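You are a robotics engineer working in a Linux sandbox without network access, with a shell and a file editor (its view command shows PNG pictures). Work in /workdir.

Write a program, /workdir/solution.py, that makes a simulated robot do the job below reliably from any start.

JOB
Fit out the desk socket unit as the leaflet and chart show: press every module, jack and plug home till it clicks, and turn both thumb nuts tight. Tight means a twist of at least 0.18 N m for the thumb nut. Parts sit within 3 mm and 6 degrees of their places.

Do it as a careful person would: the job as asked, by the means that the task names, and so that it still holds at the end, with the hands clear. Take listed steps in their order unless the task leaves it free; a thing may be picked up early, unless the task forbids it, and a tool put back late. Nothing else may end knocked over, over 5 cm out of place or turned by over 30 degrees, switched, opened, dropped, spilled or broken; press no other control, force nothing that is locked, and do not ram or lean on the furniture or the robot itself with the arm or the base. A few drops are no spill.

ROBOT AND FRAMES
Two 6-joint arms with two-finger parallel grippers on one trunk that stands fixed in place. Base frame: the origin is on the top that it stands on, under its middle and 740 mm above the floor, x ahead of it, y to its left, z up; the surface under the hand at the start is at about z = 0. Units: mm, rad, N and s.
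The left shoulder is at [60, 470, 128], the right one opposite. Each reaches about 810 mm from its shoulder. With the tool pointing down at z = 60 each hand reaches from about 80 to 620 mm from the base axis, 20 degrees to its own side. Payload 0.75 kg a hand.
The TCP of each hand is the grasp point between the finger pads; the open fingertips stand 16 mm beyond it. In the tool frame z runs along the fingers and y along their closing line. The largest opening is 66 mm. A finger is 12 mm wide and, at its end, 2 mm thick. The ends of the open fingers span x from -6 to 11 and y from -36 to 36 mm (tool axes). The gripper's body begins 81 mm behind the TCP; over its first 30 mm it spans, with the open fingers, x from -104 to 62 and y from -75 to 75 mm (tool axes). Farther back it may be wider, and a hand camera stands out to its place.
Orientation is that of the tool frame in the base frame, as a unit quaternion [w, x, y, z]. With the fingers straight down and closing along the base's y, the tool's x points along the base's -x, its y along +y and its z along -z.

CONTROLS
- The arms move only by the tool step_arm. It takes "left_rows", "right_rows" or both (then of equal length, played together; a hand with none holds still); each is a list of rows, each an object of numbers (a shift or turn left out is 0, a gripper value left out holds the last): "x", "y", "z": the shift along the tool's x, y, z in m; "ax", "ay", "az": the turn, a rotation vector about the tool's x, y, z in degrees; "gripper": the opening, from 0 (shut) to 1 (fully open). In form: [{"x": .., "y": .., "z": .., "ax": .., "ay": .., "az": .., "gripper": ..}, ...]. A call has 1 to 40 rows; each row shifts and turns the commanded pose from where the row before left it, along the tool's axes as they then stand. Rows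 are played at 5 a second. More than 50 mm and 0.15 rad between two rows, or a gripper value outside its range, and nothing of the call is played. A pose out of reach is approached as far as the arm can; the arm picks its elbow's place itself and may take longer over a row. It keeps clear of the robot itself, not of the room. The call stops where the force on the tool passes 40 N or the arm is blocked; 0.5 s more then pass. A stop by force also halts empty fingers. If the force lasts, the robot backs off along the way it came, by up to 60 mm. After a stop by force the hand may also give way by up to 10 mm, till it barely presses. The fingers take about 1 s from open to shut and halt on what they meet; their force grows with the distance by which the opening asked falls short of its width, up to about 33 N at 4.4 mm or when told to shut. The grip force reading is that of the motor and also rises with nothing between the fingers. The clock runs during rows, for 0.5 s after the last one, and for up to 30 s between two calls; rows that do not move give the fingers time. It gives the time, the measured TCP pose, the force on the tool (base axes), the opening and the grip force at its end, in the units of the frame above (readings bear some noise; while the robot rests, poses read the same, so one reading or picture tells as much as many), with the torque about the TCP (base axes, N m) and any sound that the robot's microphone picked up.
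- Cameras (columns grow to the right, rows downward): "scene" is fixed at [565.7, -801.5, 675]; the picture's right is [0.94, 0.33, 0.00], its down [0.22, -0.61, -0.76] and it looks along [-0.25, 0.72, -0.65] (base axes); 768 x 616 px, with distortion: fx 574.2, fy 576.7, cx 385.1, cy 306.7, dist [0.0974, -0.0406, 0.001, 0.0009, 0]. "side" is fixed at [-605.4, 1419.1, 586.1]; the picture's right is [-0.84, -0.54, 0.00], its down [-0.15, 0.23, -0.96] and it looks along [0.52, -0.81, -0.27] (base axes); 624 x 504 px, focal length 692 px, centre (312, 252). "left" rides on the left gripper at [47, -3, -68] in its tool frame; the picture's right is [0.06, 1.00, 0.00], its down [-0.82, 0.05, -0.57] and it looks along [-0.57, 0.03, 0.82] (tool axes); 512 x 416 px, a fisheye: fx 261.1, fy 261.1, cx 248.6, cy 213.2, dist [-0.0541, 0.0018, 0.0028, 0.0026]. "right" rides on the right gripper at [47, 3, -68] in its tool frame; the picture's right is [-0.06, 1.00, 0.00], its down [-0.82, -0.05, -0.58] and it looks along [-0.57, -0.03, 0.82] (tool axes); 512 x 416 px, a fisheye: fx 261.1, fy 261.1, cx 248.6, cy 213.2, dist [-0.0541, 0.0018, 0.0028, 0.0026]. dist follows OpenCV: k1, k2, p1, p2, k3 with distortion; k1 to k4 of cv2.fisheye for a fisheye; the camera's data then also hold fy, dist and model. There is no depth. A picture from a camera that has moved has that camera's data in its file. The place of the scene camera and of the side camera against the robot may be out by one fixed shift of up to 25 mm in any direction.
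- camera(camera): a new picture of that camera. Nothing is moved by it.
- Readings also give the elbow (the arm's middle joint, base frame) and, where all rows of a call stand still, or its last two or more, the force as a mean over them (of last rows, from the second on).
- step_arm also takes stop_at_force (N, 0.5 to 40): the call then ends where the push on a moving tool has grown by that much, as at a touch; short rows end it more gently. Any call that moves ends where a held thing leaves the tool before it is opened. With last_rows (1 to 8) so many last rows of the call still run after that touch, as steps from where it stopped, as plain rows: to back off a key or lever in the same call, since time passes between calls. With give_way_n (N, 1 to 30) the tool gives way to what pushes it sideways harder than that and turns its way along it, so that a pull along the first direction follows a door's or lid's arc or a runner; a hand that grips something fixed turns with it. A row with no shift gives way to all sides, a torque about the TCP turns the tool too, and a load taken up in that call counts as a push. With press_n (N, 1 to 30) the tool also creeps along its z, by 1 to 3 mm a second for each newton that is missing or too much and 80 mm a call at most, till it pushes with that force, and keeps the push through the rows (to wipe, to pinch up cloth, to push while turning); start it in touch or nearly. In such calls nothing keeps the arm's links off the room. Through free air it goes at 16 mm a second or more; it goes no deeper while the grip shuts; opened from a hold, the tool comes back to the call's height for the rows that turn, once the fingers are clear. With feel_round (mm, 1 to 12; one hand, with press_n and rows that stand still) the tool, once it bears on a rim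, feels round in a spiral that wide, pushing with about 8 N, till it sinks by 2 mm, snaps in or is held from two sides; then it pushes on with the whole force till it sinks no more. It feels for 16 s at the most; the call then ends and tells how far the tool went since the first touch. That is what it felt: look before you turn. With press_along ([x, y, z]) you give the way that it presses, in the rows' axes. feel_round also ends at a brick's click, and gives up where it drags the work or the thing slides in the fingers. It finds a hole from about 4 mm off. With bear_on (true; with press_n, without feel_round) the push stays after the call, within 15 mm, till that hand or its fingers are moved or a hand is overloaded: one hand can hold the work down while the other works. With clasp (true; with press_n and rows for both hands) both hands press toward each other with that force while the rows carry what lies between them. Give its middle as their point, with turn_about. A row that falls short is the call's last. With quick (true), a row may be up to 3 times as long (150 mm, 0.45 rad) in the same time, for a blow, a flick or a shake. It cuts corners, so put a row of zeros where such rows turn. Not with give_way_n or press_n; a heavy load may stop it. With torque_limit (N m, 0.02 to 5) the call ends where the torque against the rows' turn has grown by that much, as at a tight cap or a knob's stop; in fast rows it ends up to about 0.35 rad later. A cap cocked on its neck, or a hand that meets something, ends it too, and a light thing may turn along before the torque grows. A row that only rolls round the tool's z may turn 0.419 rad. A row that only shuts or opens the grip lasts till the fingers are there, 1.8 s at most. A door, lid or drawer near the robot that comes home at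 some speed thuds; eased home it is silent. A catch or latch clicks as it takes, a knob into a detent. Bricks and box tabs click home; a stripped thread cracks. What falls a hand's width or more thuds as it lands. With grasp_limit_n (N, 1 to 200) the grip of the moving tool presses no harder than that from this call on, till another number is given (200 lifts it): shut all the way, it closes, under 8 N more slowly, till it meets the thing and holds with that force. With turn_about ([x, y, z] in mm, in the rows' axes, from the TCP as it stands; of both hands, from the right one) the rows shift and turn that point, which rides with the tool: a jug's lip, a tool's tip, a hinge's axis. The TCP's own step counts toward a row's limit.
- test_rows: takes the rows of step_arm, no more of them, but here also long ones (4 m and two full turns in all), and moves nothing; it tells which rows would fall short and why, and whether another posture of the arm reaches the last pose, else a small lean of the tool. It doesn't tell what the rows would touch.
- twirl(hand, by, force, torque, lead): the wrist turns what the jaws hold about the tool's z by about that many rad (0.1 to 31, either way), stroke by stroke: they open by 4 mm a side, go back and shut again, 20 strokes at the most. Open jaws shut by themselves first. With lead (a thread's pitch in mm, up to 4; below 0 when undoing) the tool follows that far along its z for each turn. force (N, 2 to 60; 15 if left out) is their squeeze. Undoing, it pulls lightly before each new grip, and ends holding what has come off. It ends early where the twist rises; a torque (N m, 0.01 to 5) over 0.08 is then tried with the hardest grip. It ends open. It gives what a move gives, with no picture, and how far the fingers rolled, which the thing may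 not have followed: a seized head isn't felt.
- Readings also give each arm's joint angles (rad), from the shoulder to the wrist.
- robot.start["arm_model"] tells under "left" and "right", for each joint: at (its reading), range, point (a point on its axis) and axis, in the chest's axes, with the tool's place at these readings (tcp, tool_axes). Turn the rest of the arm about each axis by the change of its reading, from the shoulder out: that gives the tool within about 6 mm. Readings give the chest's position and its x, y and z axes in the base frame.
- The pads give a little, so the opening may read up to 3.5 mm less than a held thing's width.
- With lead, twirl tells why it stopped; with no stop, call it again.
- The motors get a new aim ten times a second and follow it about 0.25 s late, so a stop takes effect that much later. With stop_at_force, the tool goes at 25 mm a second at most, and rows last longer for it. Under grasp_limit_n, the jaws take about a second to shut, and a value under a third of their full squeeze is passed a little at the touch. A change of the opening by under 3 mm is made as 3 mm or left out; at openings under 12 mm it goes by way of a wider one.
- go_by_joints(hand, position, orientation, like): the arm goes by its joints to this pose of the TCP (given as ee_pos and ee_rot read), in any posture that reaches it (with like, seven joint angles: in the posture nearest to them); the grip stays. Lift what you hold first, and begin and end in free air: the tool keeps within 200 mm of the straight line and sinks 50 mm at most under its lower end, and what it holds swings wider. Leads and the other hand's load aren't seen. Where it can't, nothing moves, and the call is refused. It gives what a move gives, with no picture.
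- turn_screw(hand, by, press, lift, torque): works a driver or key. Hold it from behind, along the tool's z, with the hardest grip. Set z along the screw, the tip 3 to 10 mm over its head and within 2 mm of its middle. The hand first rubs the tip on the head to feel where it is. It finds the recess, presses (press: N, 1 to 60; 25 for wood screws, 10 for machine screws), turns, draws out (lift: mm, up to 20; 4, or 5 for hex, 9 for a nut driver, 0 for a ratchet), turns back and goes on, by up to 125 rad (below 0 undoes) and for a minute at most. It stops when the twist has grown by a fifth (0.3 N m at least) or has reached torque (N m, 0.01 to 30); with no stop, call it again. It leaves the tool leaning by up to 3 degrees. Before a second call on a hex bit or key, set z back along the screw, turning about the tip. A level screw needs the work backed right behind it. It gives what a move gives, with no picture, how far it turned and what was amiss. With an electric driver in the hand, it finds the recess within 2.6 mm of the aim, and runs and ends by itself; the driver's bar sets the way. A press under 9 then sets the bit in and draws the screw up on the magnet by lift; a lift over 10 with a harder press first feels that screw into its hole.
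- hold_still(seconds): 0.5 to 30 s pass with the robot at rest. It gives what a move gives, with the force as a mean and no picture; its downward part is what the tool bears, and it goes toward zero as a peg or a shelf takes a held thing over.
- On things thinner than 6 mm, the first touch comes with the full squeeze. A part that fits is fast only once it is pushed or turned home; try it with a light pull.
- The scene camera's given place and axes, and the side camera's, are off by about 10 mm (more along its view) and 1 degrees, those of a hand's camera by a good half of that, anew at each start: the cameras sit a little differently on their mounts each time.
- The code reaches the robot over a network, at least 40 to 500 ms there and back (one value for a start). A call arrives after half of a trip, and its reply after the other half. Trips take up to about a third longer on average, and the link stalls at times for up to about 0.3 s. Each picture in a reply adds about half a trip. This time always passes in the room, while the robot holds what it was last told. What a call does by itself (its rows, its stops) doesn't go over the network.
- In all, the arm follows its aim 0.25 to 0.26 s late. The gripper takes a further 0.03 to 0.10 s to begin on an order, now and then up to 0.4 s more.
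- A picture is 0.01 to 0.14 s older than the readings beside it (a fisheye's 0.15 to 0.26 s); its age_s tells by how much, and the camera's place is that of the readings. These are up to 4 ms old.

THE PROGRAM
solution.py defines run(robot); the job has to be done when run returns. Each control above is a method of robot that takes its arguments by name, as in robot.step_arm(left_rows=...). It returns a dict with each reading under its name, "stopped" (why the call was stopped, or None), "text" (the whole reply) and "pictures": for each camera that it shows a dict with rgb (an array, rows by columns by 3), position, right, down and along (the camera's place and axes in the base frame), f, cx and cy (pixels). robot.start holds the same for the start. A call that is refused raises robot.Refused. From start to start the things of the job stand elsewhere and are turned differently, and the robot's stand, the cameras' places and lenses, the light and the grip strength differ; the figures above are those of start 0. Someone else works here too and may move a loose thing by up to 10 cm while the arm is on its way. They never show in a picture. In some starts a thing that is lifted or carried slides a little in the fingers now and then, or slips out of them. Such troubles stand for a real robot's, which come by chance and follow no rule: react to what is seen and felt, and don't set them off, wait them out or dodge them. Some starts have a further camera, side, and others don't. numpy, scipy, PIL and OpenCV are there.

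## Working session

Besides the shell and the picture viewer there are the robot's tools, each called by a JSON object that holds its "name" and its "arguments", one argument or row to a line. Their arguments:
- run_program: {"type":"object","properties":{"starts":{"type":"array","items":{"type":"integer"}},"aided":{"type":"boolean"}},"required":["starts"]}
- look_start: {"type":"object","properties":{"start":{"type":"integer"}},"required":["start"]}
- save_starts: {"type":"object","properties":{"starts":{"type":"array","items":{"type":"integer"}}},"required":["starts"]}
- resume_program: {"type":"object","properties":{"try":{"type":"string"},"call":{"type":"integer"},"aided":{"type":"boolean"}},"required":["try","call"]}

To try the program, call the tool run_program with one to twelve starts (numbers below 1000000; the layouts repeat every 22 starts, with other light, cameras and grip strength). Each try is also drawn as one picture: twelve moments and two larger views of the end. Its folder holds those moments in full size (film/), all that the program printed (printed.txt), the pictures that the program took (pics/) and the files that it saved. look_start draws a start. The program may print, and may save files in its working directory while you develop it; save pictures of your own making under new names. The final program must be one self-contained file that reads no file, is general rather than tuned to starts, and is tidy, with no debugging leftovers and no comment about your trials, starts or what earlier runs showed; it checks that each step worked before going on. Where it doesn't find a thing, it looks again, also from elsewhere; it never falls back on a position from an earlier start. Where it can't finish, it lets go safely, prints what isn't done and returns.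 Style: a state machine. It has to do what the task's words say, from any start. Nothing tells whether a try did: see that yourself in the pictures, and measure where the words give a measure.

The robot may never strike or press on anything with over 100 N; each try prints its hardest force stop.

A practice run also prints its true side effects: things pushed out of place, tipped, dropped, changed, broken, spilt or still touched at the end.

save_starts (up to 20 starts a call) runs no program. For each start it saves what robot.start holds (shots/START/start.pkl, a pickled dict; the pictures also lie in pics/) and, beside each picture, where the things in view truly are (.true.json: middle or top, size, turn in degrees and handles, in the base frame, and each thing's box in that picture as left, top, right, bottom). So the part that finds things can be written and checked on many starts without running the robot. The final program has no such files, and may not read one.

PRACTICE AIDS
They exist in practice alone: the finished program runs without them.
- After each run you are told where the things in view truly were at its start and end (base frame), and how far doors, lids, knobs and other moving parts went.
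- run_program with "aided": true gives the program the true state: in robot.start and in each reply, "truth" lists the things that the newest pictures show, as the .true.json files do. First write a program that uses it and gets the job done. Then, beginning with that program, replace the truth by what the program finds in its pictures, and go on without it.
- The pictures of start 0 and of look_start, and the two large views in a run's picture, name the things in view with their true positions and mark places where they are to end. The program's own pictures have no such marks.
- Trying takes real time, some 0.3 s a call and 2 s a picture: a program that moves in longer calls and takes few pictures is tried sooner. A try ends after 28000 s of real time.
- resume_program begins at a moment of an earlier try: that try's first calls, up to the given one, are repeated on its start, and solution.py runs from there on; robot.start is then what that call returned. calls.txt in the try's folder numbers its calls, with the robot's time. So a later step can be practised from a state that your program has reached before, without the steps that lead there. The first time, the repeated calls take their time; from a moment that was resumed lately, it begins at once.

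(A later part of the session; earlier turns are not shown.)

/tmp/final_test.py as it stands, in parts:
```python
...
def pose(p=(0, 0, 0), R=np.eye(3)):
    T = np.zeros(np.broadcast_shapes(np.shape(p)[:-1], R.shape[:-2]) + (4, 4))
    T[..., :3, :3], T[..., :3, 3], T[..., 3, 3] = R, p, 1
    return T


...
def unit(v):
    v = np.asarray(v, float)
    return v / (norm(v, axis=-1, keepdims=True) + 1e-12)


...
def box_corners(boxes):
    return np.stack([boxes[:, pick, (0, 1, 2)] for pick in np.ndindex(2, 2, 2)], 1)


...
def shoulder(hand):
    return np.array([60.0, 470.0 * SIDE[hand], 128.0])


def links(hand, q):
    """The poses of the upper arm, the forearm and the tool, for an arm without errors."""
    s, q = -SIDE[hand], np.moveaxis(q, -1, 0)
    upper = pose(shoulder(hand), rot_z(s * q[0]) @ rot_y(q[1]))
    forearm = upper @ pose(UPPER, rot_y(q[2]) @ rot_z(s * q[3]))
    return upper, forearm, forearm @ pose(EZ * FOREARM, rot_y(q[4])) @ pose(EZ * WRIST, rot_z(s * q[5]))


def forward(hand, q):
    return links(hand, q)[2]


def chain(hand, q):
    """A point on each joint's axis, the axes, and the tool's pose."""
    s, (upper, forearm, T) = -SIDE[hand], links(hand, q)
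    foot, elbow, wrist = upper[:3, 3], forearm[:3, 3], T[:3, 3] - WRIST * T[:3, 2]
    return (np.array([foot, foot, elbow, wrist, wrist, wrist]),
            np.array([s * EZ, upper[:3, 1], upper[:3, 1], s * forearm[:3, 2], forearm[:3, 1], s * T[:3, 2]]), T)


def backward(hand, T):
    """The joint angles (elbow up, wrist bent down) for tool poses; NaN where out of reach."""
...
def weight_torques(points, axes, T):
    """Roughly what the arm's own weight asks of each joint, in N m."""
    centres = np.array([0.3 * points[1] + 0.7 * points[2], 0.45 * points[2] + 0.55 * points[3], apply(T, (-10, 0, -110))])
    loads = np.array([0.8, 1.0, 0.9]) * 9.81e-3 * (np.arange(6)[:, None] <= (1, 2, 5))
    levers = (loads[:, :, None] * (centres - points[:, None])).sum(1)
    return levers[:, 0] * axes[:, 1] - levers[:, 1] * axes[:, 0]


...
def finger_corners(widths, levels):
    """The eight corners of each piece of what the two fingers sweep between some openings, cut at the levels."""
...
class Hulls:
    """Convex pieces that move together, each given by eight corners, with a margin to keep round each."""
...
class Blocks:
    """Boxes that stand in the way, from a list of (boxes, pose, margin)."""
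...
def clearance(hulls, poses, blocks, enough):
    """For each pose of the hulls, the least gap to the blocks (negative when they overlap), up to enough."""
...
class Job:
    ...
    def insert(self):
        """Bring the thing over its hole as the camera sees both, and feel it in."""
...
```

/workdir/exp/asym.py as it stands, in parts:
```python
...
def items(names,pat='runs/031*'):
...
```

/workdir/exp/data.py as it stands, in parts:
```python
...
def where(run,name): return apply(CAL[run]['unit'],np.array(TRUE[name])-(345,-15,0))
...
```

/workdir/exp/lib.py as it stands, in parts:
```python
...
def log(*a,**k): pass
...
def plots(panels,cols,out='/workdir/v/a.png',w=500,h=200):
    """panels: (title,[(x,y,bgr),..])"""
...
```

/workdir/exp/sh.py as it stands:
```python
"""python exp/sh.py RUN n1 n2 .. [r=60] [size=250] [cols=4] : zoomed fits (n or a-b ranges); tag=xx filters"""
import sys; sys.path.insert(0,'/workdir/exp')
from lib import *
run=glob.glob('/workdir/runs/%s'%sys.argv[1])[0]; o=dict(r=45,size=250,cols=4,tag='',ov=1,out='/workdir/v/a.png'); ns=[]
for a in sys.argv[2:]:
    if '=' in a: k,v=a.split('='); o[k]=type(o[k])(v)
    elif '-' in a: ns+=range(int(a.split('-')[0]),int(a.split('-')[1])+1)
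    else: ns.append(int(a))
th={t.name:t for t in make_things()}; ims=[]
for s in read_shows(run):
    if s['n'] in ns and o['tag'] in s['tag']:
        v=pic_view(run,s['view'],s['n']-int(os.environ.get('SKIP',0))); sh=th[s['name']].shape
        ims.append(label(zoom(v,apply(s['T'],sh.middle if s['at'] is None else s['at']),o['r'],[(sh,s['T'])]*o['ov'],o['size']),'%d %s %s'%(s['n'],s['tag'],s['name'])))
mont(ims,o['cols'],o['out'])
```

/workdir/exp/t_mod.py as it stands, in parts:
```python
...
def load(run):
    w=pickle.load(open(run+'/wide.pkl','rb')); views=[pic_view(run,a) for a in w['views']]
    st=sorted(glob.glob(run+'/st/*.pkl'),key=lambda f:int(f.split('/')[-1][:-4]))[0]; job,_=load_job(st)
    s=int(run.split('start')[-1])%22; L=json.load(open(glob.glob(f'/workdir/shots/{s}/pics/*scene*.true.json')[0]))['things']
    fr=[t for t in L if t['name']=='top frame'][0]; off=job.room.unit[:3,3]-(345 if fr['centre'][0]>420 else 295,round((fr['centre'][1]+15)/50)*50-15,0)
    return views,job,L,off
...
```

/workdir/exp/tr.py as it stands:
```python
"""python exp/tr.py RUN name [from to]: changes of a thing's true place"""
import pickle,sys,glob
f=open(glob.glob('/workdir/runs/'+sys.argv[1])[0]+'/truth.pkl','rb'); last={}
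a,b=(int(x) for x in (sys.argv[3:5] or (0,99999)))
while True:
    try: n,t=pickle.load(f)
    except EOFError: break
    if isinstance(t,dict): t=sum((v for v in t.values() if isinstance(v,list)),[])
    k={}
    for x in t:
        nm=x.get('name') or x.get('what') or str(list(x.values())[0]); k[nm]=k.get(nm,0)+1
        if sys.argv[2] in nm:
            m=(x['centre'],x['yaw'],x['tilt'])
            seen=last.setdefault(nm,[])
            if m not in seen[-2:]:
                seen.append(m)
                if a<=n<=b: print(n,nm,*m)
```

View /workdir/v/a.png

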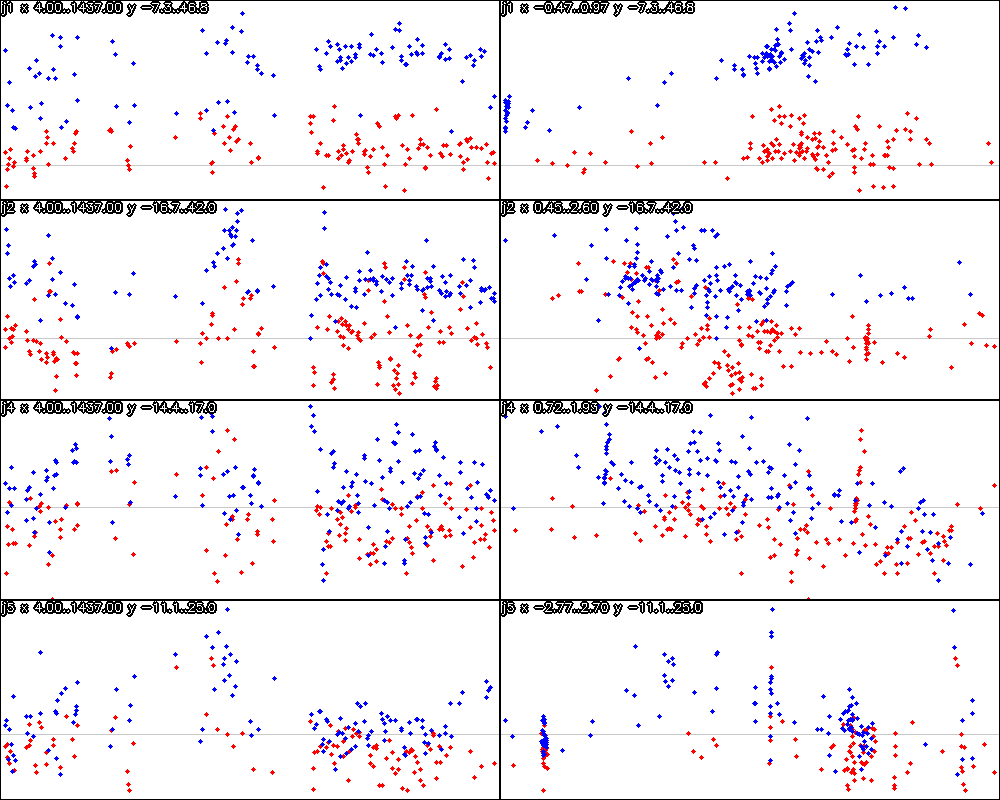

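```bash
cd /workdir && cat > exp/fr_fit3.py <<'E'
import sys; sys.path.insert(0,'/workdir/exp')
from lib import *
D=[]
for run in sorted(glob.glob('/workdir/runs/034*')):
    f=open(run+'/moves.pkl','rb'); M=[]
    while True:
        try: M.append(pickle.load(f))
        except Exception: break
    ways={(m['n'],m['hand']):m for m in M if 'way' in m}; last={}; base={}; seg=0
    for m in M:
        if 'cmds' not in m: continue
        h=m['hand']
        if h not in last or norm((last[h]-m['c0'])[:5])>1e-9: seg+=1; base[h]=(m['c0'],m['q0'],(run,seg))
        last[h]=m['cmds'][-1]
        if (m['n'],h) in ways and not m['stopped']:
            w=ways[m['n'],h]; d=dict(m,run=run.split('/')[-1],way=w['way'],slow=w['slow'],base=base[h])
            way=np.vstack([d['q0'],d['way']]); step=way[-1]-way[max(-4,-len(way))]; l=way[-1]-way[-2]
            d['lean']=np.where((np.abs(step)>0.006)&(step*l>0)&(np.abs(l)>0.0008),np.sign(step),0)
            d['load']=weight_torques(*chain(h,d['q1'])); D.append(d)
pickle.dump(D,open('/tmp/fr3.pkl','wb')); print(len({d['base'][2] for d in D}),'segments')
for alpha in(-0.5,0,0.5,1):
    for d in D:
        h=d['hand']; c,q,_=d['base']; E=forward(h,c+alpha*(q-c))@inv(forward(h,c))
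        d['r']=(d['q1']-backward(h,E@forward(h,d['cmds'][-2])))*1000
    out='alpha %.1f'%alpha
    for j in range(6):
        S=[d for d in D if d['lean'][j] and np.isfinite(d['r'][j])]; y=np.array([d['r'][j] for d in S]); s=np.array([d['lean'][j] for d in S]); L=np.array([d['load'][j] for d in S])
        X=np.c_[np.ones(len(S)),L,s,s*np.abs(L)]; w=np.ones(len(y))
        for _ in range(8):
            c=np.linalg.lstsq(X*w[:,None],y*w,rcond=None)[0]; r=y-X@c; w=1/np.sqrt(1+(r/3)**2)
        out+=' | %.2f/%.2f %s'%(1.48*np.median(np.abs(r)),r.std(),c.round(1))
    print(out)
E
python exp/fr_fit3.py 2>&1 | tail; grep -h -i "go_by" runs/034_start19/calls.txt | head -3
```

```text
583 segments
alpha -0.5 | 4.09/5.86 [ 1.1  0.  -3.5  0. ] | 4.70/5.91 [ 7.9  2.3 -3.6 -1.3] | 7.16/9.85 [ 9.7  0.3 -7.  -0.4] | 5.33/6.17 [ 0.  15.3 -1.3 -4.3] | 4.87/6.00 [ 0.5 11.2 -3.1 -0.4] | 5.65/7.12 [-0.  54.9 -2.8 -6.6]
alpha 0.0 | 3.45/4.36 [ 0.3  0.  -2.6  0. ] | 4.50/5.53 [ 2.5  1.9 -3.9 -1.2] | 6.58/9.30 [ 8.1 -0.  -9.3  0.2] | 2.72/3.49 [ 0.  10.2 -2.2 -1.8] | 4.44/5.56 [-0.1  8.9 -3.1 -0.9] | 4.65/5.38 [-0.5 53.  -2.5 -9. ]
alpha 0.5 | 3.84/5.34 [-0.4  0.  -1.8  0. ] | 4.84/5.81 [-3.6  1.6 -4.1 -1.2] | 6.84/9.37 [  6.5  -0.2 -12.3   1.1] | 5.54/5.57 [ 0.7  7.5 -4.1  3.7] | 4.81/5.77 [-0.6  6.2 -3.2 -0.7] | 5.27/6.20 [ -1.2  51.   -2.3 -10. ]
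alpha 1.0 | 4.37/7.97 [-0.6  0.  -1.4  0. ] | 5.60/6.65 [-9.5  1.2 -4.1 -1.1] | 7.73/10.00 [  5.9  -0.7 -14.6   1.8] | 8.80/9.69 [ 0.1  2.6 -4.3  6.1] | 5.78/6.55 [-1.2  4.3 -3.2 -1.6] | 6.59/8.84 [ -1.3  35.6  -2.2 -20.7]
1 1.1 s go_by_joints
2 2.1 s go_by_joints
73 169.3 s go_by_joints
```

```bash
cd /workdir && cat > exp/fr_fit4.py <<'E'
import sys; sys.path.insert(0,'/workdir/exp')
from lib import *
D=pickle.load(open('/tmp/fr3.pkl','rb')); cnt={}
C=[[0.3,0,-2.6,0],[2.5,1.9,-3.9,-1.2],[8.1,0,-9.3,0.2],[0,10.2,-2.2,-1.8],[-0.1,8.9,-3.1,-0.9],[-0.5,53,-2.5,0]]
for d in D:
    k=d['base'][2]; d['age']=cnt[k]=cnt.get(k,0)+1
    d['r']=np.array([(d['q1']-d['cmds'][-2])[j]*1000-np.dot(C[j],(1,d['load'][j],d['lean'][j],d['lean'][j]*abs(d['load'][j]))) if d['lean'][j] else np.nan for j in range(6)])
    d['far']=norm(d['base'][0]-d['q1'])
for a,b in((1,1),(2,3),(4,6),(7,10),(11,20),(21,40),(41,500)):
    R=np.array([d['r'] for d in D if a<=d['age']<=b]); print('age',a,b,len(R),np.nanstd(R,0).round(1),np.nanmean(R,0).round(1))
for a,b in((0,.1),(.1,.3),(.3,1),(1,2),(2,9)):
    R=np.array([d['r'] for d in D if a<=d['far']<=b and d['age']<8]); print('far',a,b,len(R),np.nanstd(R,0).round(1),np.nanmean(R,0).round(1))
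k=[k for k in cnt if 'start19' in k[0] and cnt[k]>25][1]
for d in D:
    if d['base'][2]==k and d['age']<45: print(d['n'],d['hand'][0],d['slow'],len(d['cmds']),d['q1'].round(2),d['r'].round(0))
E
python exp/fr_fit4.py 2>&1 | tail -60
```

```text
age 1 1 583 [2.4 2.9 4.8 2.7 3.6 3.5] [-0.6 -0.1  0.1  0.4 -0.3 -1.1]
age 2 3 1090 [4.2 4.  6.3 3.  4.3 4.7] [-0.3 -0.1  0.2 -0.1 -0.  -0.2]
age 4 6 1393 [3.9 5.3 8.2 3.1 4.7 4.5] [ 0.1 -0.1 -0.1  0.1  0.2 -0.1]
age 7 10 1402 [ 3.7  5.7 10.   3.2  5.6  5. ] [ 0.   0.3  0.3 -0.   0.1  0.1]
age 11 20 1488 [4.3 5.6 9.2 3.6 5.6 5.7] [ 0.4  0.7 -0.4 -0.  -0.   0.7]
age 21 40 699 [ 5.4  7.8 13.4  4.4  7.5  6.5] [ 0.3  1.2 -1.2  0.4  0.5  1.4]
age 41 500 310 [ 6.2  7.6 14.1  4.2  9.6  7.6] [-1.2  0.7  6.   1.2 -1.6  0.1]
far 0 0.1 539 [1.5 2.9 4.5 2.7 3.5 2.6] [-0.5 -0.3  0.7  1.  -0.7 -0.6]
far 0.1 0.3 892 [1.9 2.9 5.2 2.5 4.  3.2] [-0.4 -0.3  0.3  0.2 -0.  -0.5]
far 0.3 1 450 [2.4 4.3 7.3 4.4 4.8 3.6] [ 0.1  0.4 -0.3  0.3  0.1 -0.6]
far 1 2 885 [3.8 4.9 7.7 3.  4.6 4.5] [-0.2 -0.2 -0.1 -0.2  0.2 -0.1]
far 2 9 690 [ 5.   7.  10.9  2.9  5.7  5.8] [-0.  -0.1  0.1 -0.2  0.2  0.2]
165 l True 8 [0.96 0.68 1.18 0.53 0.84 2.29] [ -1.   1.   7.  nan  -3. -10.]
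167 l True 7 [0.96 0.65 1.14 0.5  0.9  2.33] [nan -1.  5.  2. -4. -3.]
168 l False 19 [ 0.19 -0.47  2.03  0.09  1.59  0.21] [ 3. -2.  1. -0.  0.  6.]
182 l False 15 [ 0.52  0.41  1.6   1.25  1.4  -0.4 ] [ 3. -2. -5. -0. -1.  3.]
185 l False 15 [ 0.19 -0.46  2.04  0.09  1.59  0.2 ] [ 5. -1. -0.  2.  3.  6.]
202 l False 9 [0.18 0.25 1.68 0.22 1.45 0.48] [ 2.  2. -6.  4.  8.  2.]
204 l True 6 [0.18 0.29 1.75 0.22 1.34 0.46] [nan  1. -4. nan  6.  0.]
206 l True 6 [0.19 0.32 1.79 0.23 1.28 0.46] [nan  3. -4. nan  6. nan]
208 l True 10 [0.18 0.23 1.7  0.22 1.45 0.48] [nan -1.  1. nan  1. -2.]
210 l False 20 [1.16 0.44 1.39 0.33 1.43 1.11] [nan  5. -8. nan  8.  2.]
212 l True 7 [1.16 0.5  1.45 0.34 1.33 1.08] [ nan   6. -12.  -1.   8.   3.]
213 l True 7 [1.15 0.5  1.47 0.35 1.29 1.06] [nan nan -8. nan  5.  3.]
215 l True 7 [1.14 0.49 1.43 0.35 1.35 1.07] [  2.   5. -10.  nan   1.  nan]
216 l True 8 [1.14 0.46 1.38 0.34 1.44 1.09] [nan  6. -9. nan  4.  5.]
217 l False 16 [ 0.19 -0.46  2.05  0.09  1.59  0.2 ] [ 8.  6. -5.  3.  3.  8.]
310 l False 19 [1.24 0.68 1.04 0.2  1.47 1.23] [nan  5. nan nan 13. nan]
312 l True 6 [1.24 0.71 1.11 0.2  1.36 1.22] [ nan   5. -12.  10.   5.  -4.]
314 l True 7 [1.25 0.72 1.15 0.19 1.31 1.23] [ nan   5. -11.  11.   9.  nan]
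316 l True 10 [1.25 0.68 1.04 0.18 1.47 1.25] [ nan  11. -20.  nan  10.   4.]
318 l False 18 [0.57 0.45 1.65 1.31 1.31 1.09] [ 3.  6. -4.  6. -3. -1.]
328 l True 10 [0.44 0.41 1.63 1.24 1.44 1.12] [ 0.  2. -1.  5.  1.  6.]
330 l False 16 [ 0.19 -0.46  2.04  0.09  1.6   0.2 ] [ 3.  4. -3.  0.  9.  7.]
363 l False 15 [ 0.97 -0.37  2.49 -0.03  1.15  2.34] [-4.  1. -1.  8.  7. -4.]
365 l True 6 [ 0.97 -0.28  2.56 -0.04  0.99  2.35] [nan -0. -1.  9.  6. -7.]
367 l True 6 [ 0.96 -0.23  2.6  -0.06  0.9   2.37] [nan -2. -2. 11.  7. -8.]
369 l True 10 [ 0.96 -0.4   2.49 -0.04  1.18  2.34] [nan  0. -2.  5.  5.  1.]
371 l False 19 [0.58 0.45 1.64 1.3  1.31 1.1 ] [nan  1. nan  6.  1.  4.]
380 l True 10 [0.44 0.41 1.62 1.24 1.44 1.12] [-1. -0.  5.  4. -2.  1.]
382 l False 16 [ 0.19 -0.46  2.04  0.09  1.6   0.2 ] [ 5.  4. -1. -1.  7.  9.]
504 l False 15 [ 0.52  0.42  1.61  1.27  1.4  -0.41] [-1.  4. -3.  1.  1. 10.]
507 l False 15 [ 0.2  -0.46  2.04  0.08  1.59  0.21] [11.  2. -0. -3.  8. 16.]
575 l False 19 [1.27 0.72 1.   0.21 1.48 1.26] [nan 10. nan nan  3. nan]
577 l True 6 [1.27 0.74 1.07 0.2  1.38 1.24] [nan  8. -1. 15.  4. -3.]
579 l True 6 [1.28 0.75 1.1  0.19 1.33 1.25] [nan nan -7. 13. 13. nan]
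581 l True 10 [1.27 0.71 0.99 0.18 1.48 1.27] [nan 10. -5. nan  5.  4.]
583 l False 18 [0.57 0.45 1.65 1.3  1.31 1.08] [ 1.  9.  2.  5. -0. -1.]
592 l True 10 [0.44 0.41 1.62 1.23 1.44 1.12] [ 1.  2.  6.  0. -1.  7.]
594 l False 16 [ 0.2  -0.46  2.04  0.09  1.6   0.21] [ 8.  3.  1. -3. 10. 17.]
608 l False 20 [ 0.35 -0.33  2.46  0.18  0.97  2.27] [-0.  0.  5. -2. 14. 19.]
610 l True 6 [ 0.36 -0.24  2.53  0.19  0.81  2.25] [nan -3.  9. -7. 10. 16.]
612 l True 6 [ 0.37 -0.17  2.54  0.2   0.72  2.24] [nan  0.  8. -7. 13. 23.]
614 l True 10 [ 0.37 -0.34  2.44  0.18  0.99  2.28] [nan -4.  8. -5.  8. 17.]
616 l False 16 [0.57 0.46 1.64 1.32 1.31 1.08] [ 1.  5.  7.  5. -5.  7.]
626 l True 10 [0.44 0.42 1.62 1.25 1.43 1.11] [-1.  6. 11.  3. -7.  4.]
```

```bash
cd /workdir && cat > exp/fr_fit5.py <<'E'
import sys; sys.path.insert(0,'/workdir/exp')
from lib import *
D=pickle.load(open('/tmp/fr3.pkl','rb')); cnt={}
for d in D:
    k=d['base'][2]; d['age']=cnt[k]=cnt.get(k,0)+1; d['far']=norm(d['base'][0]-d['q1'])
    d['off']=(forward(d['hand'],d['q1'])-forward(d['hand'],d['way'][-1]))[:3,3]; d['fresh']=not d['bias'].any()
for name,f in(('fresh near age1',lambda d:d['fresh'] and d['age']==1 and d['far']<.4),('fresh age2-5',lambda d:d['fresh'] and 2<=d['age']<=5),('fresh age>5',lambda d:d['fresh'] and d['age']>5),('learnt near',lambda d:not d['fresh'] and d['far']<.4),('learnt far',lambda d:not d['fresh'] and d['far']>.4)):
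    R=np.array([d['off'] for d in D if d['slow'] and f(d)]); print(name,len(R),np.percentile(norm(R,axis=1),(50,90,99)).round(1),R.mean(0).round(1),R.std(0).round(1))
# play-operator simulation, per joint
from scipy.optimize import least_squares
S=[d for d in D if d['slow'] and d['far']<.4 and d['age']<=6]; print(len(S))
for d in S: d['L']=weight_torques(*chain(d['hand'],d['q1']))
def sim(d,j,p):
    L=d['L'][j]; hang=(p[0]+p[1]*L)/1000; w=max(p[2]+p[3]*abs(L),0)/1000; q=d['q0'][j]
    for c in d['cmds'][:,j]: q=min(max(q,c+hang-w),c+hang+w)
    return (d['q1'][j]-q)*1000
P=[]
for j,p0 in enumerate(([0,0,2.3,0],[1,2,4.5,.8],[7,0,7.3,0],[0,0,2,0],[0,0,2,0],[0,0,1.5,0])):
    f=lambda p:np.r_[[sim(d,j,p) for d in S],0.05*(p-p0)]
    r=least_squares(f,np.array(p0,float),loss='soft_l1',f_scale=2,diff_step=None,x_scale=1); P.append(r.x)
    print(j,'was %.2f now %.2f'%(f(np.array(p0,float))[:-4].std(),r.fun[:-4].std()),r.x.round(1),'load range',np.percentile([d['L'][j] for d in S],(5,50,95)).round(2))
for name,PP in(('old',([0,0,2.3,0],[1,2,4.5,.8],[7,0,7.3,0],[0,0,2,0],[0,0,2,0],[0,0,1.5,0])),('new',P)):
    R=np.array([(forward(d['hand'],d['q1'])-forward(d['hand'],d['q1']-np.array([sim(d,j,PP[j]) for j in range(6)])/1000))[:3,3] for d in S]); print(name,np.percentile(norm(R,axis=1),(50,90,99)).round(1),R.mean(0).round(1),R.std(0).round(1))
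E
python exp/fr_fit5.py 2>&1 | tail -60
```

```text
fresh near age1 547 [2.2 3.9 5.7] [-0.2 -0.1 -1.9] [0.6 0.7 1.6]
fresh age2-5 409 [1.7 3.2 4.9] [-0.1 -0.2  0.4] [1.2 1.2 1.1]
fresh age>5 702 [2.4 5.  8.1] [-0.1 -0.2 -0.6] [1.7 1.5 2.1]
learnt near 842 [1.5 3.3 5.9] [-0.   0.1 -0. ] [0.7 0.8 1.8]
learnt far 2293 [1.7 3.5 5.8] [-0.   0.  -0.6] [0.8 0.9 1.8]
1355
0 was 1.11 now 1.10 [-0.1  0.   2.5  0. ] load range [0. 0. 0.]
1 was 3.86 now 2.91 [3.  1.8 3.4 1.3] load range [ 6.59  8.89 10.34]
2 was 5.07 now 5.03 [7.7 0.3 3.6 1. ] load range [3.88 4.2  4.43]
3 was 2.13 now 1.81 [-0.  10.1  2.1 -0.8] load range [-0.26 -0.05  0.23]
4 was 4.04 now 3.88 [-0.4  7.9  3.   1. ] load range [-0.2   0.04  0.25]
5 was 2.67 now 2.57 [ -1.   17.3   2.5 -31.9] load range [-0.01  0.    0.01]
old [2.2 3.9 5.8] [-0.2 -0.1 -1.5] [0.6 0.8 1.9]
new [1.1 2.1 4.4] [0. 0. 0.] [0.6 0.7 1.3]
```

```bash
cd /workdir && cat > exp/fr_fit6.py <<'E'
import sys; sys.path.insert(0,'/workdir/exp')
from lib import *
from scipy.optimize import least_squares
D=pickle.load(open('/tmp/fr3.pkl','rb')); cnt={}
for d in D:
    k=d['base'][2]; d['age']=cnt[k]=cnt.get(k,0)+1; d['far']=norm(d['base'][0]-d['q1'])
S=[d for d in D if d['slow'] and d['far']<.4 and d['age']<=6]
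N=max(len(d['cmds']) for d in S); C=np.array([np.vstack([d['cmds']]+[d['cmds'][-1]]*(N-len(d['cmds']))) for d in S]); Q0=np.array([d['q0'] for d in S]); Q1=np.array([d['q1'] for d in S])
ch=[chain(d['hand'],d['q1']) for d in S]; L=np.array([weight_torques(*c) for c in ch]); J=np.array([np.cross(A,T[:3,3]-P).T for P,A,T in ch])
keys=sorted({(d['run'],d['hand']) for d in S}); K=np.array([keys.index((d['run'],d['hand'])) for d in S])
def sim(hang,w):
    q=Q0
    for i in range(N): q=np.clip(q,C[:,i]+(hang-w)/1000,C[:,i]+(hang+w)/1000)
    return Q1-q
def model(p): p=p.reshape(4,6); return p[0]+p[1]*L,np.maximum(p[2]+p[3]*np.abs(L),0)
p0=np.array([[0,3,7.7,0,0,0],[0,1.8,.3,10,8,0],[2.5,3.4,7.3,2,3,2.5],[0,1.3,0,0,0,0]]).ravel()
def res(dq): return np.c_[(J@dq[:,:,None])[:,:,0],dq*200].ravel()
def rep(name,dq): R=(J@dq[:,:,None])[:,:,0]; print(name,np.percentile(norm(R,axis=1),(50,90,99)).round(1),R.std(0).round(2),(dq.std(0)*1000).round(1))
r=least_squares(lambda p:np.r_[res(sim(*model(p))),0.3*(p-p0)],p0,loss='soft_l1',diff_step=None); p=r.x; print(p.reshape(4,6).round(1)); rep('global',sim(*model(p)))
h,w=model(p)
def per(x):
    x=x.reshape(-1,4)[K]; hh,ww=h.copy(),w.copy(); hh[:,1:3]+=x[:,:2]; ww[:,1:3]+=x[:,2:]; return sim(hh,np.maximum(ww,0))
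r=least_squares(lambda x:np.r_[res(per(x)),0.3*x],np.zeros(len(keys)*4),loss='soft_l1',max_nfev=12); rep('per arm',per(r.x)); print(r.x.reshape(-1,4).T.round(0))
dq=per(r.x); z=(J@dq[:,:,None])[:,2,0]
mv=np.array([(forward(d['hand'],d['way'][-1])-forward(d['hand'],d['q0']))[2,3] for d in S])
plots([('z resid vs move',[(np.clip(mv,-30,30),z,(255,0,0))]),('j2 resid vs move',[(np.clip(Q1-Q0,-.06,.06)[:,2],dq[:,2]*1000,(255,0,0))]),('j1 resid vs move',[(np.clip(Q1-Q0,-.06,.06)[:,1],dq[:,1]*1000,(255,0,0))]),('j1 vs j2',[(dq[:,1]*1000,dq[:,2]*1000,(255,0,0))])],2,h=260)
E
python exp/fr_fit6.py 2>&1 | tail -30
```

```text
[[-0.   2.3  3.  -0.2 -0.4 -1. ]
 [-0.   1.9  1.4 10.7  5.8  0. ]
 [ 2.5  3.   7.   1.8  2.9  2.3]
 [-0.   1.3  0.1 -0.2  0.  -0.1]]
global [1.1 2.1 4.4] [0.59 0.68 1.24] [1.1 2.9 5.  1.8 3.9 2.6]
per arm [1.  2.  4.4] [0.58 0.66 1.17] [1.1 2.8 5.  1.8 3.9 2.6]
[[-2.  0.  0.  0. -2. -1.  0.  0. -0.  0. -0.  1.  0.  0. -0. -0.  1. -0. -1. -0. -1.  0. -2.  0.]
 [ 0. -0. -1. -1. -0. -0. -1. -0. -1. -0.  1. -0.  1. -0. -0.  0.  1. -0. -1.  0. -0. -0.  1.  1.]
 [ 2. -1.  0.  0.  2. -0. -0.  1.  0.  0. -1. -1. -0. -0. -0.  0.  1.  0.  1. -0.  0. -0.  1.  0.]
 [-0. -0.  0. -0. -0.  1.  1.  0.  1. -1.  0. -1.  1. -0.  1.  0.  0.  1. -0. -0.  0.  0. -0. -0.]]
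```

View /workdir/v/a.png

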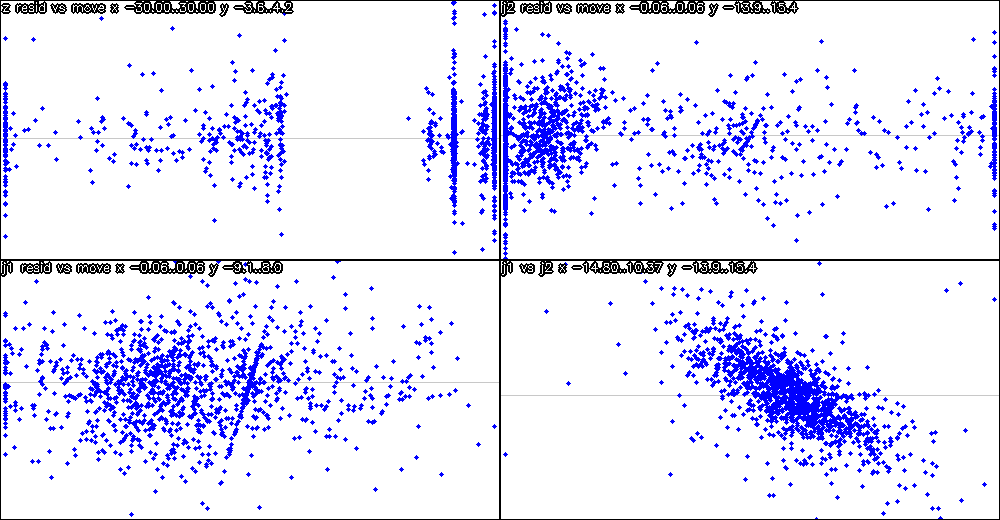

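```bash
cd /workdir && cat > exp/t_body.py <<'E'
import sys; sys.path.insert(0,'/workdir/exp')
from lib import *
groups={'trunk':Blocks([(s.boxes,T,0) for s,T in TRUNK[:2]]),'base':Blocks([(s.boxes,T,0) for s,T in TRUNK[2:]])}
fing=Hulls(finger_corners((50,),(TIP[2],2,-15,-31,-55,-81)),0); parts={'fing':fing}; parts.update({'b%d'%k:Hulls(box_corners(BODY_BOXES[k:k+1]),0) for k in range(len(BODY_BOXES))})
def gaps(h,q):
    u,f,T=links(h,q)
    out={g+'/'+p:clearance(H,T,B,60) for g,B in groups.items() for p,H in parts.items()}
    out.update({'up/'+p:clearance(H,inv(u)@T,Blocks([(UPPER_BOXES,pose(),0)]),60) for p,H in parts.items()})
    out.update({g+'/fore':clearance(Hulls(box_corners(FOREARM_BOXES),0),f,B,60) for g,B in groups.items()}); return out
ok={}
for run in sorted(glob.glob('/workdir/runs/03[14]*')):
    bad={int(l.split()[0]):l for l in open(run+'/log.txt') if 'out of reach, appr' in l}
    f=open(run+'/moves.pkl','rb'); Q={h:[] for h in HANDS}
    while True:
        try: m=pickle.load(f)
        except Exception: break
        if 'cmds' not in m or m['o']: continue
        hit=[n for n in bad if m['n']-1<=n<=m['n']]
        if hit:
            row=int(re.search(r'\(row (\d+)',bad[hit[0]])[1]); g=gaps(m['hand'],m['cmds'][[min(row-1,len(m['cmds'])-1)]])
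            print(run[-11:],hit[0],bad[hit[0]].split('(row')[1][3:32],' '.join('%s %.0f'%(k,v[0]) for k,v in sorted(g.items(),key=lambda kv:kv[1][0])[:3]))
        else: Q[m['hand']].append(m['cmds'])
    for h in HANDS:
        q=np.concatenate(Q[h]); T=forward(h,q); q=q[(T[:,0,3]<260)][::2]
        for k,v in gaps(h,q).items(): ok.setdefault(k,[]).append(v.min())
for k,v in ok.items():
    if min(v)<50: print(k,np.sort(v)[:6].round(0))
E
python exp/t_body.py
```

```text
031_start11 509  the arm would meet the robot base/fing 18 base/b0 23 base/b3 55
031_start11 515  the arm would meet the robot base/fing 19 base/b0 20 trunk/fing 60
/031_start2 108  the arm would meet the robot base/fing 36 base/b3 52 trunk/fing 60
/031_start4 744  the arm would meet the robot base/fing 16 base/b3 42 trunk/fing 60
/031_start4 748  the arm would meet the robot base/fing 17 base/b3 37 base/b0 58
/031_start4 752  the arm would meet the robot base/fing 14 base/b3 32 base/b0 51
/031_start4 756  the arm would meet the robot base/fing 14 base/b3 32 base/b0 51
/031_start4 760  the arm would meet the robot base/fing 14 base/b3 32 base/b0 50
/031_start4 764  the arm would meet the robot base/fing 14 base/b3 32 base/b0 51
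/031_start4 768  the arm would meet the robot base/fing 14 base/b3 32 base/b0 50
/031_start4 772  the arm would meet the robot base/fing 14 base/b3 32 base/b0 50
/031_start4 776  the arm would meet the robot base/fing 13 base/b3 32 base/b0 50
/031_start4 780  the arm would meet the robot base/fing 14 base/b3 32 base/b0 50
034_start17 70  the arm would meet the robot trunk/fing 4 trunk/b0 39 trunk/b1 43
034_start17 78  the arm would meet the robot trunk/fing 4 trunk/b0 38 trunk/b1 43
034_start17 87  the arm would meet the robot trunk/fing 4 trunk/b0 33 trunk/b3 46
034_start17 95  the arm would meet the robot trunk/fing 2 trunk/b0 34 trunk/b3 45
034_start17 104  the arm would meet the robot trunk/fing 3 trunk/b0 39 trunk/b1 42
034_start19 1419 : the arm would meet the robo base/fing 27 base/b3 49 trunk/fing 60
034_start19 1425  the arm would meet the robot base/fing 24 base/b3 44 trunk/fing 60
034_start19 1429  the arm would meet the robot base/fing 18 base/b3 41 trunk/fing 60
034_start19 1433  the arm would meet the robot base/fing 25 trunk/fing 60 trunk/b0 60
034_start21 208 : the arm would meet the robo base/b0 26 base/fing 31 trunk/fing 60
034_start21 212 : the arm would meet the robo base/b0 28 base/fing 32 trunk/fing 60
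034_start21 216  the arm would meet the robot base/b0 30 base/fing 32 trunk/fing 60
034_start21 220 : the arm would meet the robo base/fing 32 base/b3 46 base/b0 53
trunk/fing [-2.  4.  7. 18. 23. 31.]
trunk/b0 [20. 40. 41. 43. 46. 47.]
trunk/b1 [22. 28. 29. 35. 36. 38.]
trunk/b3 [37. 38. 50. 50. 60. 60.]
base/fing [-5. 13. 14. 15. 17. 24.]
base/b0 [16. 23. 27. 30. 31. 34.]
base/b1 [20. 21. 27. 36. 40. 59.]
base/b2 [47. 52. 60. 60. 60. 60.]
base/b3 [35. 36. 39. 41. 44. 45.]
up/fing [31. 40. 60. 60. 60. 60.]
up/b1 [33. 51. 51. 60. 60. 60.]
```

```bash
cd /workdir && cat > exp/t_body2.py <<'E'
import sys; sys.path.insert(0,'/workdir/exp')
from lib import *
Z=np.array([10,-10,-40,-70,-100,-150,-200.])
def prof(h,q):
    T=forward(h,q); P=T[:,None,:3,3]+T[:,None,:3,2]*Z[:,None]
    return norm((P-shoulder(h))[...,:2],axis=-1),P[...,2],T
ok=[]
for run in sorted(glob.glob('/workdir/runs/03[14]*')):
    bad={int(l.split()[0]):l for l in open(run+'/log.txt') if 'out of reach, appr' in l}
    f=open(run+'/moves.pkl','rb'); last=None
    while True:
        try: m=pickle.load(f)
        except Exception: break
        if 'cmds' not in m or m['o']: continue
        hit=[n for n in bad if m['n']-1<=n<=m['n']]
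        if hit:
            r,z,T=prof(m['hand'],m['q1'][None])
            if r.min()<250 and (last is None or abs(last-r[0,0])>4): print('BAD',run[-11:],hit[0],r[0].round(),z[0,[0,-1]].round(),'y.radial %.1f x.radial %.1f'%tuple(unit((T[0,:3,3]-shoulder(m['hand']))*(1,1,0))@T[0,:3,k] for k in(1,0)))
            last=r[0,0]
        else:
            r,z,T=prof(m['hand'],m['q1'][None])
            if r.min()<150: ok.append((r.min(),run[-11:],m['n'],r[0].round(),z[0,[0,-1]].round(),'y.radial %.1f x.radial %.1f'%tuple(unit((T[0,:3,3]-shoulder(m['hand']))*(1,1,0))@T[0,:3,k] for k in(1,0))))
for o in sorted(ok,key=lambda o:o[0])[:60:5]: print('ok',*o[1:])
E
python exp/t_body2.py
```

```text
BAD 031_start11 509 [168. 170. 174. 181. 191. 212. 237.] [ 27. 162.] y.radial 1.0 x.radial 0.0
BAD 031_start11 515 [161. 162. 165. 170. 177. 191. 208.] [ 26. 196.] y.radial -1.0 x.radial -0.0
BAD /031_start2 108 [129. 139. 153. 168. 182. 206. 230.] [ 78. 262.] y.radial -0.5 x.radial -0.7
BAD /031_start4 744 [118. 130. 148. 166. 184. 214. 244.] [ 83. 251.] y.radial 0.1 x.radial -0.8
BAD 034_start19 1419 [138. 148. 164. 180. 197. 224. 252.] [ 75. 247.] y.radial -0.4 x.radial -0.7
BAD 034_start19 1425 [125. 135. 151. 166. 182. 209. 236.] [ 89. 262.] y.radial -0.3 x.radial -0.8
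BAD 034_start19 1429 [119. 128. 143. 158. 174. 200. 226.] [ 94. 269.] y.radial -0.3 x.radial -0.8
BAD 034_start19 1433 [125. 138. 158. 178. 199. 234. 269.] [ 92. 236.] y.radial -0.3 x.radial -0.7
BAD 034_start21 208 [150. 154. 161. 169. 178. 193. 209.] [ 86. 276.] y.radial 0.9 x.radial -0.4
BAD 034_start21 212 [139. 143. 150. 158. 167. 182. 199.] [ 90. 279.] y.radial -1.0 x.radial 0.2
BAD 034_start21 220 [146. 150. 158. 167. 176. 192. 209.] [ 91. 278.] y.radial 0.7 x.radial -0.7
ok /031_start2 102 [95. 88. 77. 67. 60. 54. 57.] [149. 334.] y.radial 0.2 x.radial 0.9
ok 034_start15 476 [120. 130. 145. 161. 176. 202. 228.] [ 90. 269.] y.radial 0.2 x.radial -0.8
ok 031_start11 494 [136. 144. 157. 170. 184. 207. 231.] [  8. 188.] y.radial -0.7 x.radial -0.5
ok /031_start4 779 [140. 150. 164. 178. 193. 217. 242.] [139. 318.] y.radial 0.4 x.radial -0.8
ok /031_start4 771 [142. 151. 165. 180. 195. 219. 244.] [139. 318.] y.radial 0.4 x.radial -0.8
ok /031_start8 566 [145. 154. 168. 182. 197. 220. 244.] [ 64. 249.] y.radial -0.1 x.radial -0.9
ok 031_start11 501 [147. 155. 168. 181. 195. 217. 241.] [ 70. 253.] y.radial -0.7 x.radial -0.6
ok /031_start4 747 [150. 162. 180. 198. 216. 246. 276.] [126. 294.] y.radial 0.1 x.radial -0.8
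```

```bash
cd /workdir && X='CHOOSE|DECIDE|place 0|host 0|RECOVER|APPROACH|TAKE '; W=140 ./lg 034_start15 1088 1122 "$X"; python exp/tr.py 034_start15 charger 0 1125;  W=140 ./lg 034_start15 1160 1185 "$X"; python exp/tr.py 034_start15 receiver 1160 1185; W=140 ./lg 034_start1 840 890 "$X"
```

```text
1088   seated 0.87 0.76 [-0.4 -0.2 -0.7 0.7 -1.0 0.1]
1089   pick 3.6 right site 29.0 35.8 open 51.8 tilt 0 skew 0 [316.1 -507.2 11.7]
1091   lying 0.84 0.67 [0.2 0.5 -0.2 -0.0 0.0 0.1]
1091   pick 3.4 right site 29.0 35.8 open 51.8 tilt 0 skew 0 [316.4 -506.8 11.5]
1093   lying 0.84 0.66 [0.3 0.2 -0.2 0.1 -0.2 0.2]
1094   reached [-0.9 -0.8 -0.4] [-0.3 -0.2 0.3]
1095   shut 35.0 35.8 [-0.2 0.0 0.1]
1096   TEXT the held thing left the tool
1097   TROUBLE a thing left the fingers
1099   SEEK charger
1099   seek 0 ((charger, 0.00, None))
1101   seek 1 ((charger, 0.00, None))
1103   seek 2 ((charger, 0.85, [322.0 -506.0 11.0]))
1103   pick 3.8 right site 29.0 35.8 open 51.8 tilt 15 skew 0 [321.8 -505.9 11.1]
1105   lying 0.83 0.65 [-0.5 -0.4 -0.0 0.0 -0.2 -1.2]
1105   pick 3.6 right site 29.0 35.8 open 51.8 tilt 15 skew 0 [321.0 -505.8 10.9]
1107   lying 0.83 0.66 [-0.7 -0.4 0.2 0.0 -0.1 0.0]
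1108   reached [0.5 1.5 0.1] [-1.1 -0.9 -0.3]
1109   shut 35.0 35.8 [0.9 0.5 1.1]
1110   TEXT the held thing left the tool
1111   TROUBLE a thing left the fingers
1113   SEEK charger
1113   seek 0 ((charger, 0.00, None))
1115   seek 1 ((charger, 0.00, None))
1117   seek 2 ((charger, 0.86, [328.0 -506.0 12.0]))
1117   pick 4.0 right site 29.0 35.8 open 51.8 tilt 28 skew 0 [327.5 -505.6 12.4]
1119   lying 0.85 0.63 [-0.6 0.2 -0.3 -0.0 0.0 0.7]
1119   pick 3.8 right site 29.0 35.8 open 51.8 tilt 28 skew 0 [327.1 -505.8 12.0]
1121   lying 0.80 0.57 [0.2 0.7 -0.1 0.1 -0.1 0.4]
1122   reached [0.2 0.7 0.4] [-0.8 -0.6 -0.2]
1 phone charger [314.0, -505.0, 12.0] -62.0 90
1095 phone charger [315.0, -506.0, 12.0] -61.0 90
1096 phone charger [320.0, -504.0, 12.0] -69.0 90
1109 phone charger [320.0, -505.0, 12.0] -69.0 90
1110 phone charger [325.0, -504.0, 12.0] -69.0 90
1123 phone charger [325.0, -503.0, 12.0] -68.0 90
1124 phone charger [327.0, -503.0, 70.0] -69.0 90
1160   INSPECT charger
1161   seated 0.83 0.81 [0.7 0.5 -2.4 -0.3 0.6 0.3]
1162   pick 11.0 right site 15.5 31.0 open 47.0 tilt 8 skew 0 [397.8 -220.4 3.6]
1165   lying 0.71 0.45 [-0.3 0.1 -0.0 -0.0 -0.0 1.1]
1165   pick 11.0 right site 15.5 31.0 open 47.0 tilt 8 skew 0 [397.8 -220.3 3.6]
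1167   lying 0.74 0.51 [0.6 0.1 0.0 -0.0 0.0 -1.6]
1168   reached [0.6 -0.0 -0.2] [-0.8 -1.2 0.8]
1169   shut 29.9 31.0 [-1.2 -1.6 -0.1]
1171   load 0.68 0.44 [0.2 0.2 -0.3] [0.1 -0.1 -0.1] 29.9 best 0.71 0.61 [-2.3 0.4 2.5] [0.0 -22.7 -0.5]
1171   next 9.2 right tilt 90
1171   SET_DOWN receiver
1171   down at [160.0 0.0 4.0] [-1.0 0.0 0.0]
1172   TEXT heard: thud | the held thing left the tool
1173   TROUBLE a thing left the fingers
1174   SEEK receiver
1174   seek 0 ((receiver, 0.00, None))
1176   seek 1 ((receiver, 0.00, None))
1178   seek 2 ((receiver, 0.74, [398.0 -170.0 4.0]))
1178   pick 9.0 right site 14.0 15.8 open 24.8 tilt 15 skew 0 [397.9 -169.8 4.0]
1180   lying 0.69 0.48 [-0.1 -3.5 -0.0 -0.0 0.0 -0.6]
1180   pick 8.7 right site 14.0 15.8 open 24.8 tilt 15 skew 0 [397.7 -173.1 4.0]
1182   lying 0.70 0.51 [0.3 0.2 -0.0 -0.0 0.0 0.5]
1183   reached [0.6 -0.2 -1.9] [-2.2 -1.5 -0.3]
1184   reached [-0.6 -0.4 -1.5] [-2.5 -3.2 -0.5]
1185   shut 15.0 15.8 [0.1 -0.6 -0.4]
1170 receiver dongle [396.0, -217.0, 61.0] 0.0 90
1171 receiver dongle [395.0, -217.0, 62.0] 0.0 90
1172 receiver dongle [395.0, -171.0, 4.0] -57.0 90
1185 receiver dongle [395.0, -172.0, 4.0] -57.0 90
841   seated 0.81 0.57 [-0.2 -0.0 -5.6 0.2 -0.2 -0.0]
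841   drag inf for 14.0
841   pick 14.0 right site 19.2 35.7 open 51.7 tilt 40 skew 28 [357.0 -237.7 13.8]
844   lying 0.77 0.54 [-0.6 -0.4 -0.0 -0.0 -0.1 -1.6]
844   pick 13.8 right site 19.2 35.7 open 51.7 tilt 40 skew 28 [356.5 -238.4 13.8]
846   lying 0.79 0.59 [0.2 -0.2 0.0 0.0 -0.1 0.2]
847   reached [1.1 0.8 -0.5] [0.0 -0.9 -0.3]
848   shut 31.8 35.7 [-1.8 -0.4 1.0]
849   TROUBLE the fingers did not shut on it as they should
851   drag inf for 15.1
851   pick 15.1 right site 19.2 35.7 open 51.7 tilt 40 skew 28 [356.7 -238.6 13.8]
853   lying 0.78 0.56 [0.0 0.0 -0.0 0.0 -0.0 -1.3]
853   pick 15.3 right site 19.2 35.7 open 51.7 tilt 40 skew 28 [356.8 -238.9 13.8]
855   lying 0.77 0.55 [-0.1 -0.1 0.0 0.0 -0.1 -0.3]
856   reached [1.7 1.8 -0.8] [-2.3 -3.0 1.6]
857   reached [-0.7 -0.2 -0.1] [-0.5 -2.7 0.3]
858   shut 32.5 35.7 [-0.4 -0.5 1.9]
860   load 0.57 0.24 [-0.3 0.2 -0.0] [-0.0 -0.0 -0.1] 32.5
860   CHECK_HOLD safety plug
863   load 0.61 0.30 [-0.2 -0.0 0.8] [0.0 0.5 -0.3] 32.5 best 0.64 0.32 [-8.5 0.1 5.1] [-0.1 -4.6 -0.3]
864   load 0.57 0.20 [0.1 -0.1 -0.0] [0.0 -0.3 0.2] 32.5 best 0.62 0.26 [-0.0 0.4 -4.3] [-0.0 -0.3 -0.2]
865   next 6.3 right tilt 86
865   HAND_OVER safety plug
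865   meet [320.8 -9.4 124.6] site 28.5 5.8 V 87
867   load 0.37 0.18 [-0.1 0.1 0.0] [-0.0 0.0 -0.2] 32.4 best 0.43 0.26 [3.0 0.1 -1.0] [0.0 13.1 0.1]
867   CHECK_HOLD safety plug
870   load 0.58 0.24 [-0.1 0.1 0.2] [-0.1 0.4 -0.1] 32.4 best 0.63 0.29 [-7.7 0.0 4.0] [-0.1 -5.7 0.1]
871   load 0.59 0.20 [0.2 0.1 0.0] [0.0 -0.2 0.2] 32.4
872   next 6.5 right tilt 86
872   HAND_OVER safety plug
872   meet [320.9 -9.3 124.6] site 28.5 5.8 V 87
874   load 0.37 0.22 [-0.2 -0.1 0.0] [-0.0 0.1 -0.1] 31.9 best 0.48 0.29 [3.0 0.3 -1.9] [0.1 12.6 0.1]
878   offered 0.29 [-2.0 0.5 -0.7 0.5 -0.0 -0.4]
879   load 0.55 0.18 [0.1 -0.1 0.1] [-0.0 -0.2 -0.1] 31.8 best 0.63 0.24 [3.2 0.3 -2.3] [0.1 12.6 0.2]
880   reached [0.5 -0.3 -0.8] [-0.1 0.5 -0.2]
881   shut 7.9 5.8 [-0.5 0.7 0.0]
882   TROUBLE the fingers did not shut on it as they should
884   CHECK_HOLD safety plug
888   load 0.60 0.29 [-0.0 -0.0 0.2] [-0.1 -1.0 -0.0] 31.8 best 0.64 0.34 [-7.7 -0.0 4.2] [-0.1 -6.5 -0.1]
889   load 0.55 0.21 [0.1 0.0 0.0] [0.0 0.0 0.1] 31.8 best 0.61 0.26 [-2.1 -0.1 13.2] [0.0 19.2 0.1]
890   next 7.0 right tilt 86
890   HAND_OVER safety plug
890   meet [342.7 3.3 124.6] site 28.5 5.8 V 86
```

```bash
cd /workdir && python exp/sh.py 034_start1 695 697 845 847 877-881 r=35 size=240 cols=4; grep -n "def colour_shares" -B22 -A24 src/b_vision.py
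```

```text
376-
377-def turned(T, point, degrees):
378-    """T turned about the upright through a point, by each of some angles."""
379-    return pose(point, rot_z(rad(degrees))) @ pose(-np.asarray(point)) @ T
380-
381-
382-# ---------------------------------------------------------------- colours
383-
384-# Red less green, blue less green and brightness, in logarithmic tones against the table's: each a mean and a spread.
385-COLOURS = {"table": ((0, 0, -0.1), (0.025, 0.028, 0.35)), "white": ((-0.035, 0.08, 0.12), (0.025, 0.03, 0.25)),
386-           "grey": ((-0.06, 0.125, -0.25), (0.025, 0.03, 0.25)), "red": ((0.66, 0.05, -0.6), (0.18, 0.06, 0.3)),
387-           "black": ((-0.04, 0.1, -0.95), (0.03, 0.045, 0.35)), "yellow": ((0.14, -0.62, -0.15), (0.07, 0.24, 0.3)),
388-           "orange": ((0.46, -0.35, -0.3), (0.08, 0.16, 0.28)), "green": ((-0.5, -0.24, -0.48), (0.19, 0.12, 0.3)),
389-           "purple": ((0.21, 0.6, -0.32), (0.07, 0.16, 0.28))}
390-NEUTRAL = ("white", "grey", "black")
391-
392-
393-def tints(view, uv):
394-    tone = sample(view.tone, uv) / TONES
395-    return np.stack([tone[..., 0] - tone[..., 1], tone[..., 2] - tone[..., 1], tone.mean(-1)], -1)
396-
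397-
398:def colour_shares(view, uv):
399-    """For pixels, how likely each colour is: a dict of arrays."""
400-    tint = tints(view, uv) - view.table
401-    odds = {name: np.exp(-0.5 * (((tint - mean) / spread) ** 2).sum(-1)) for name, (mean, spread) in COLOURS.items()}
402-    total = sum(odds.values()) + 0.003
403-    shares = {name: value / total for name, value in odds.items()}
404-    plain = sum(shares[name] for name in NEUTRAL)
405-    return {name: 0.45 * plain + 0.55 * share if name in NEUTRAL else share for name, share in shares.items()}
```

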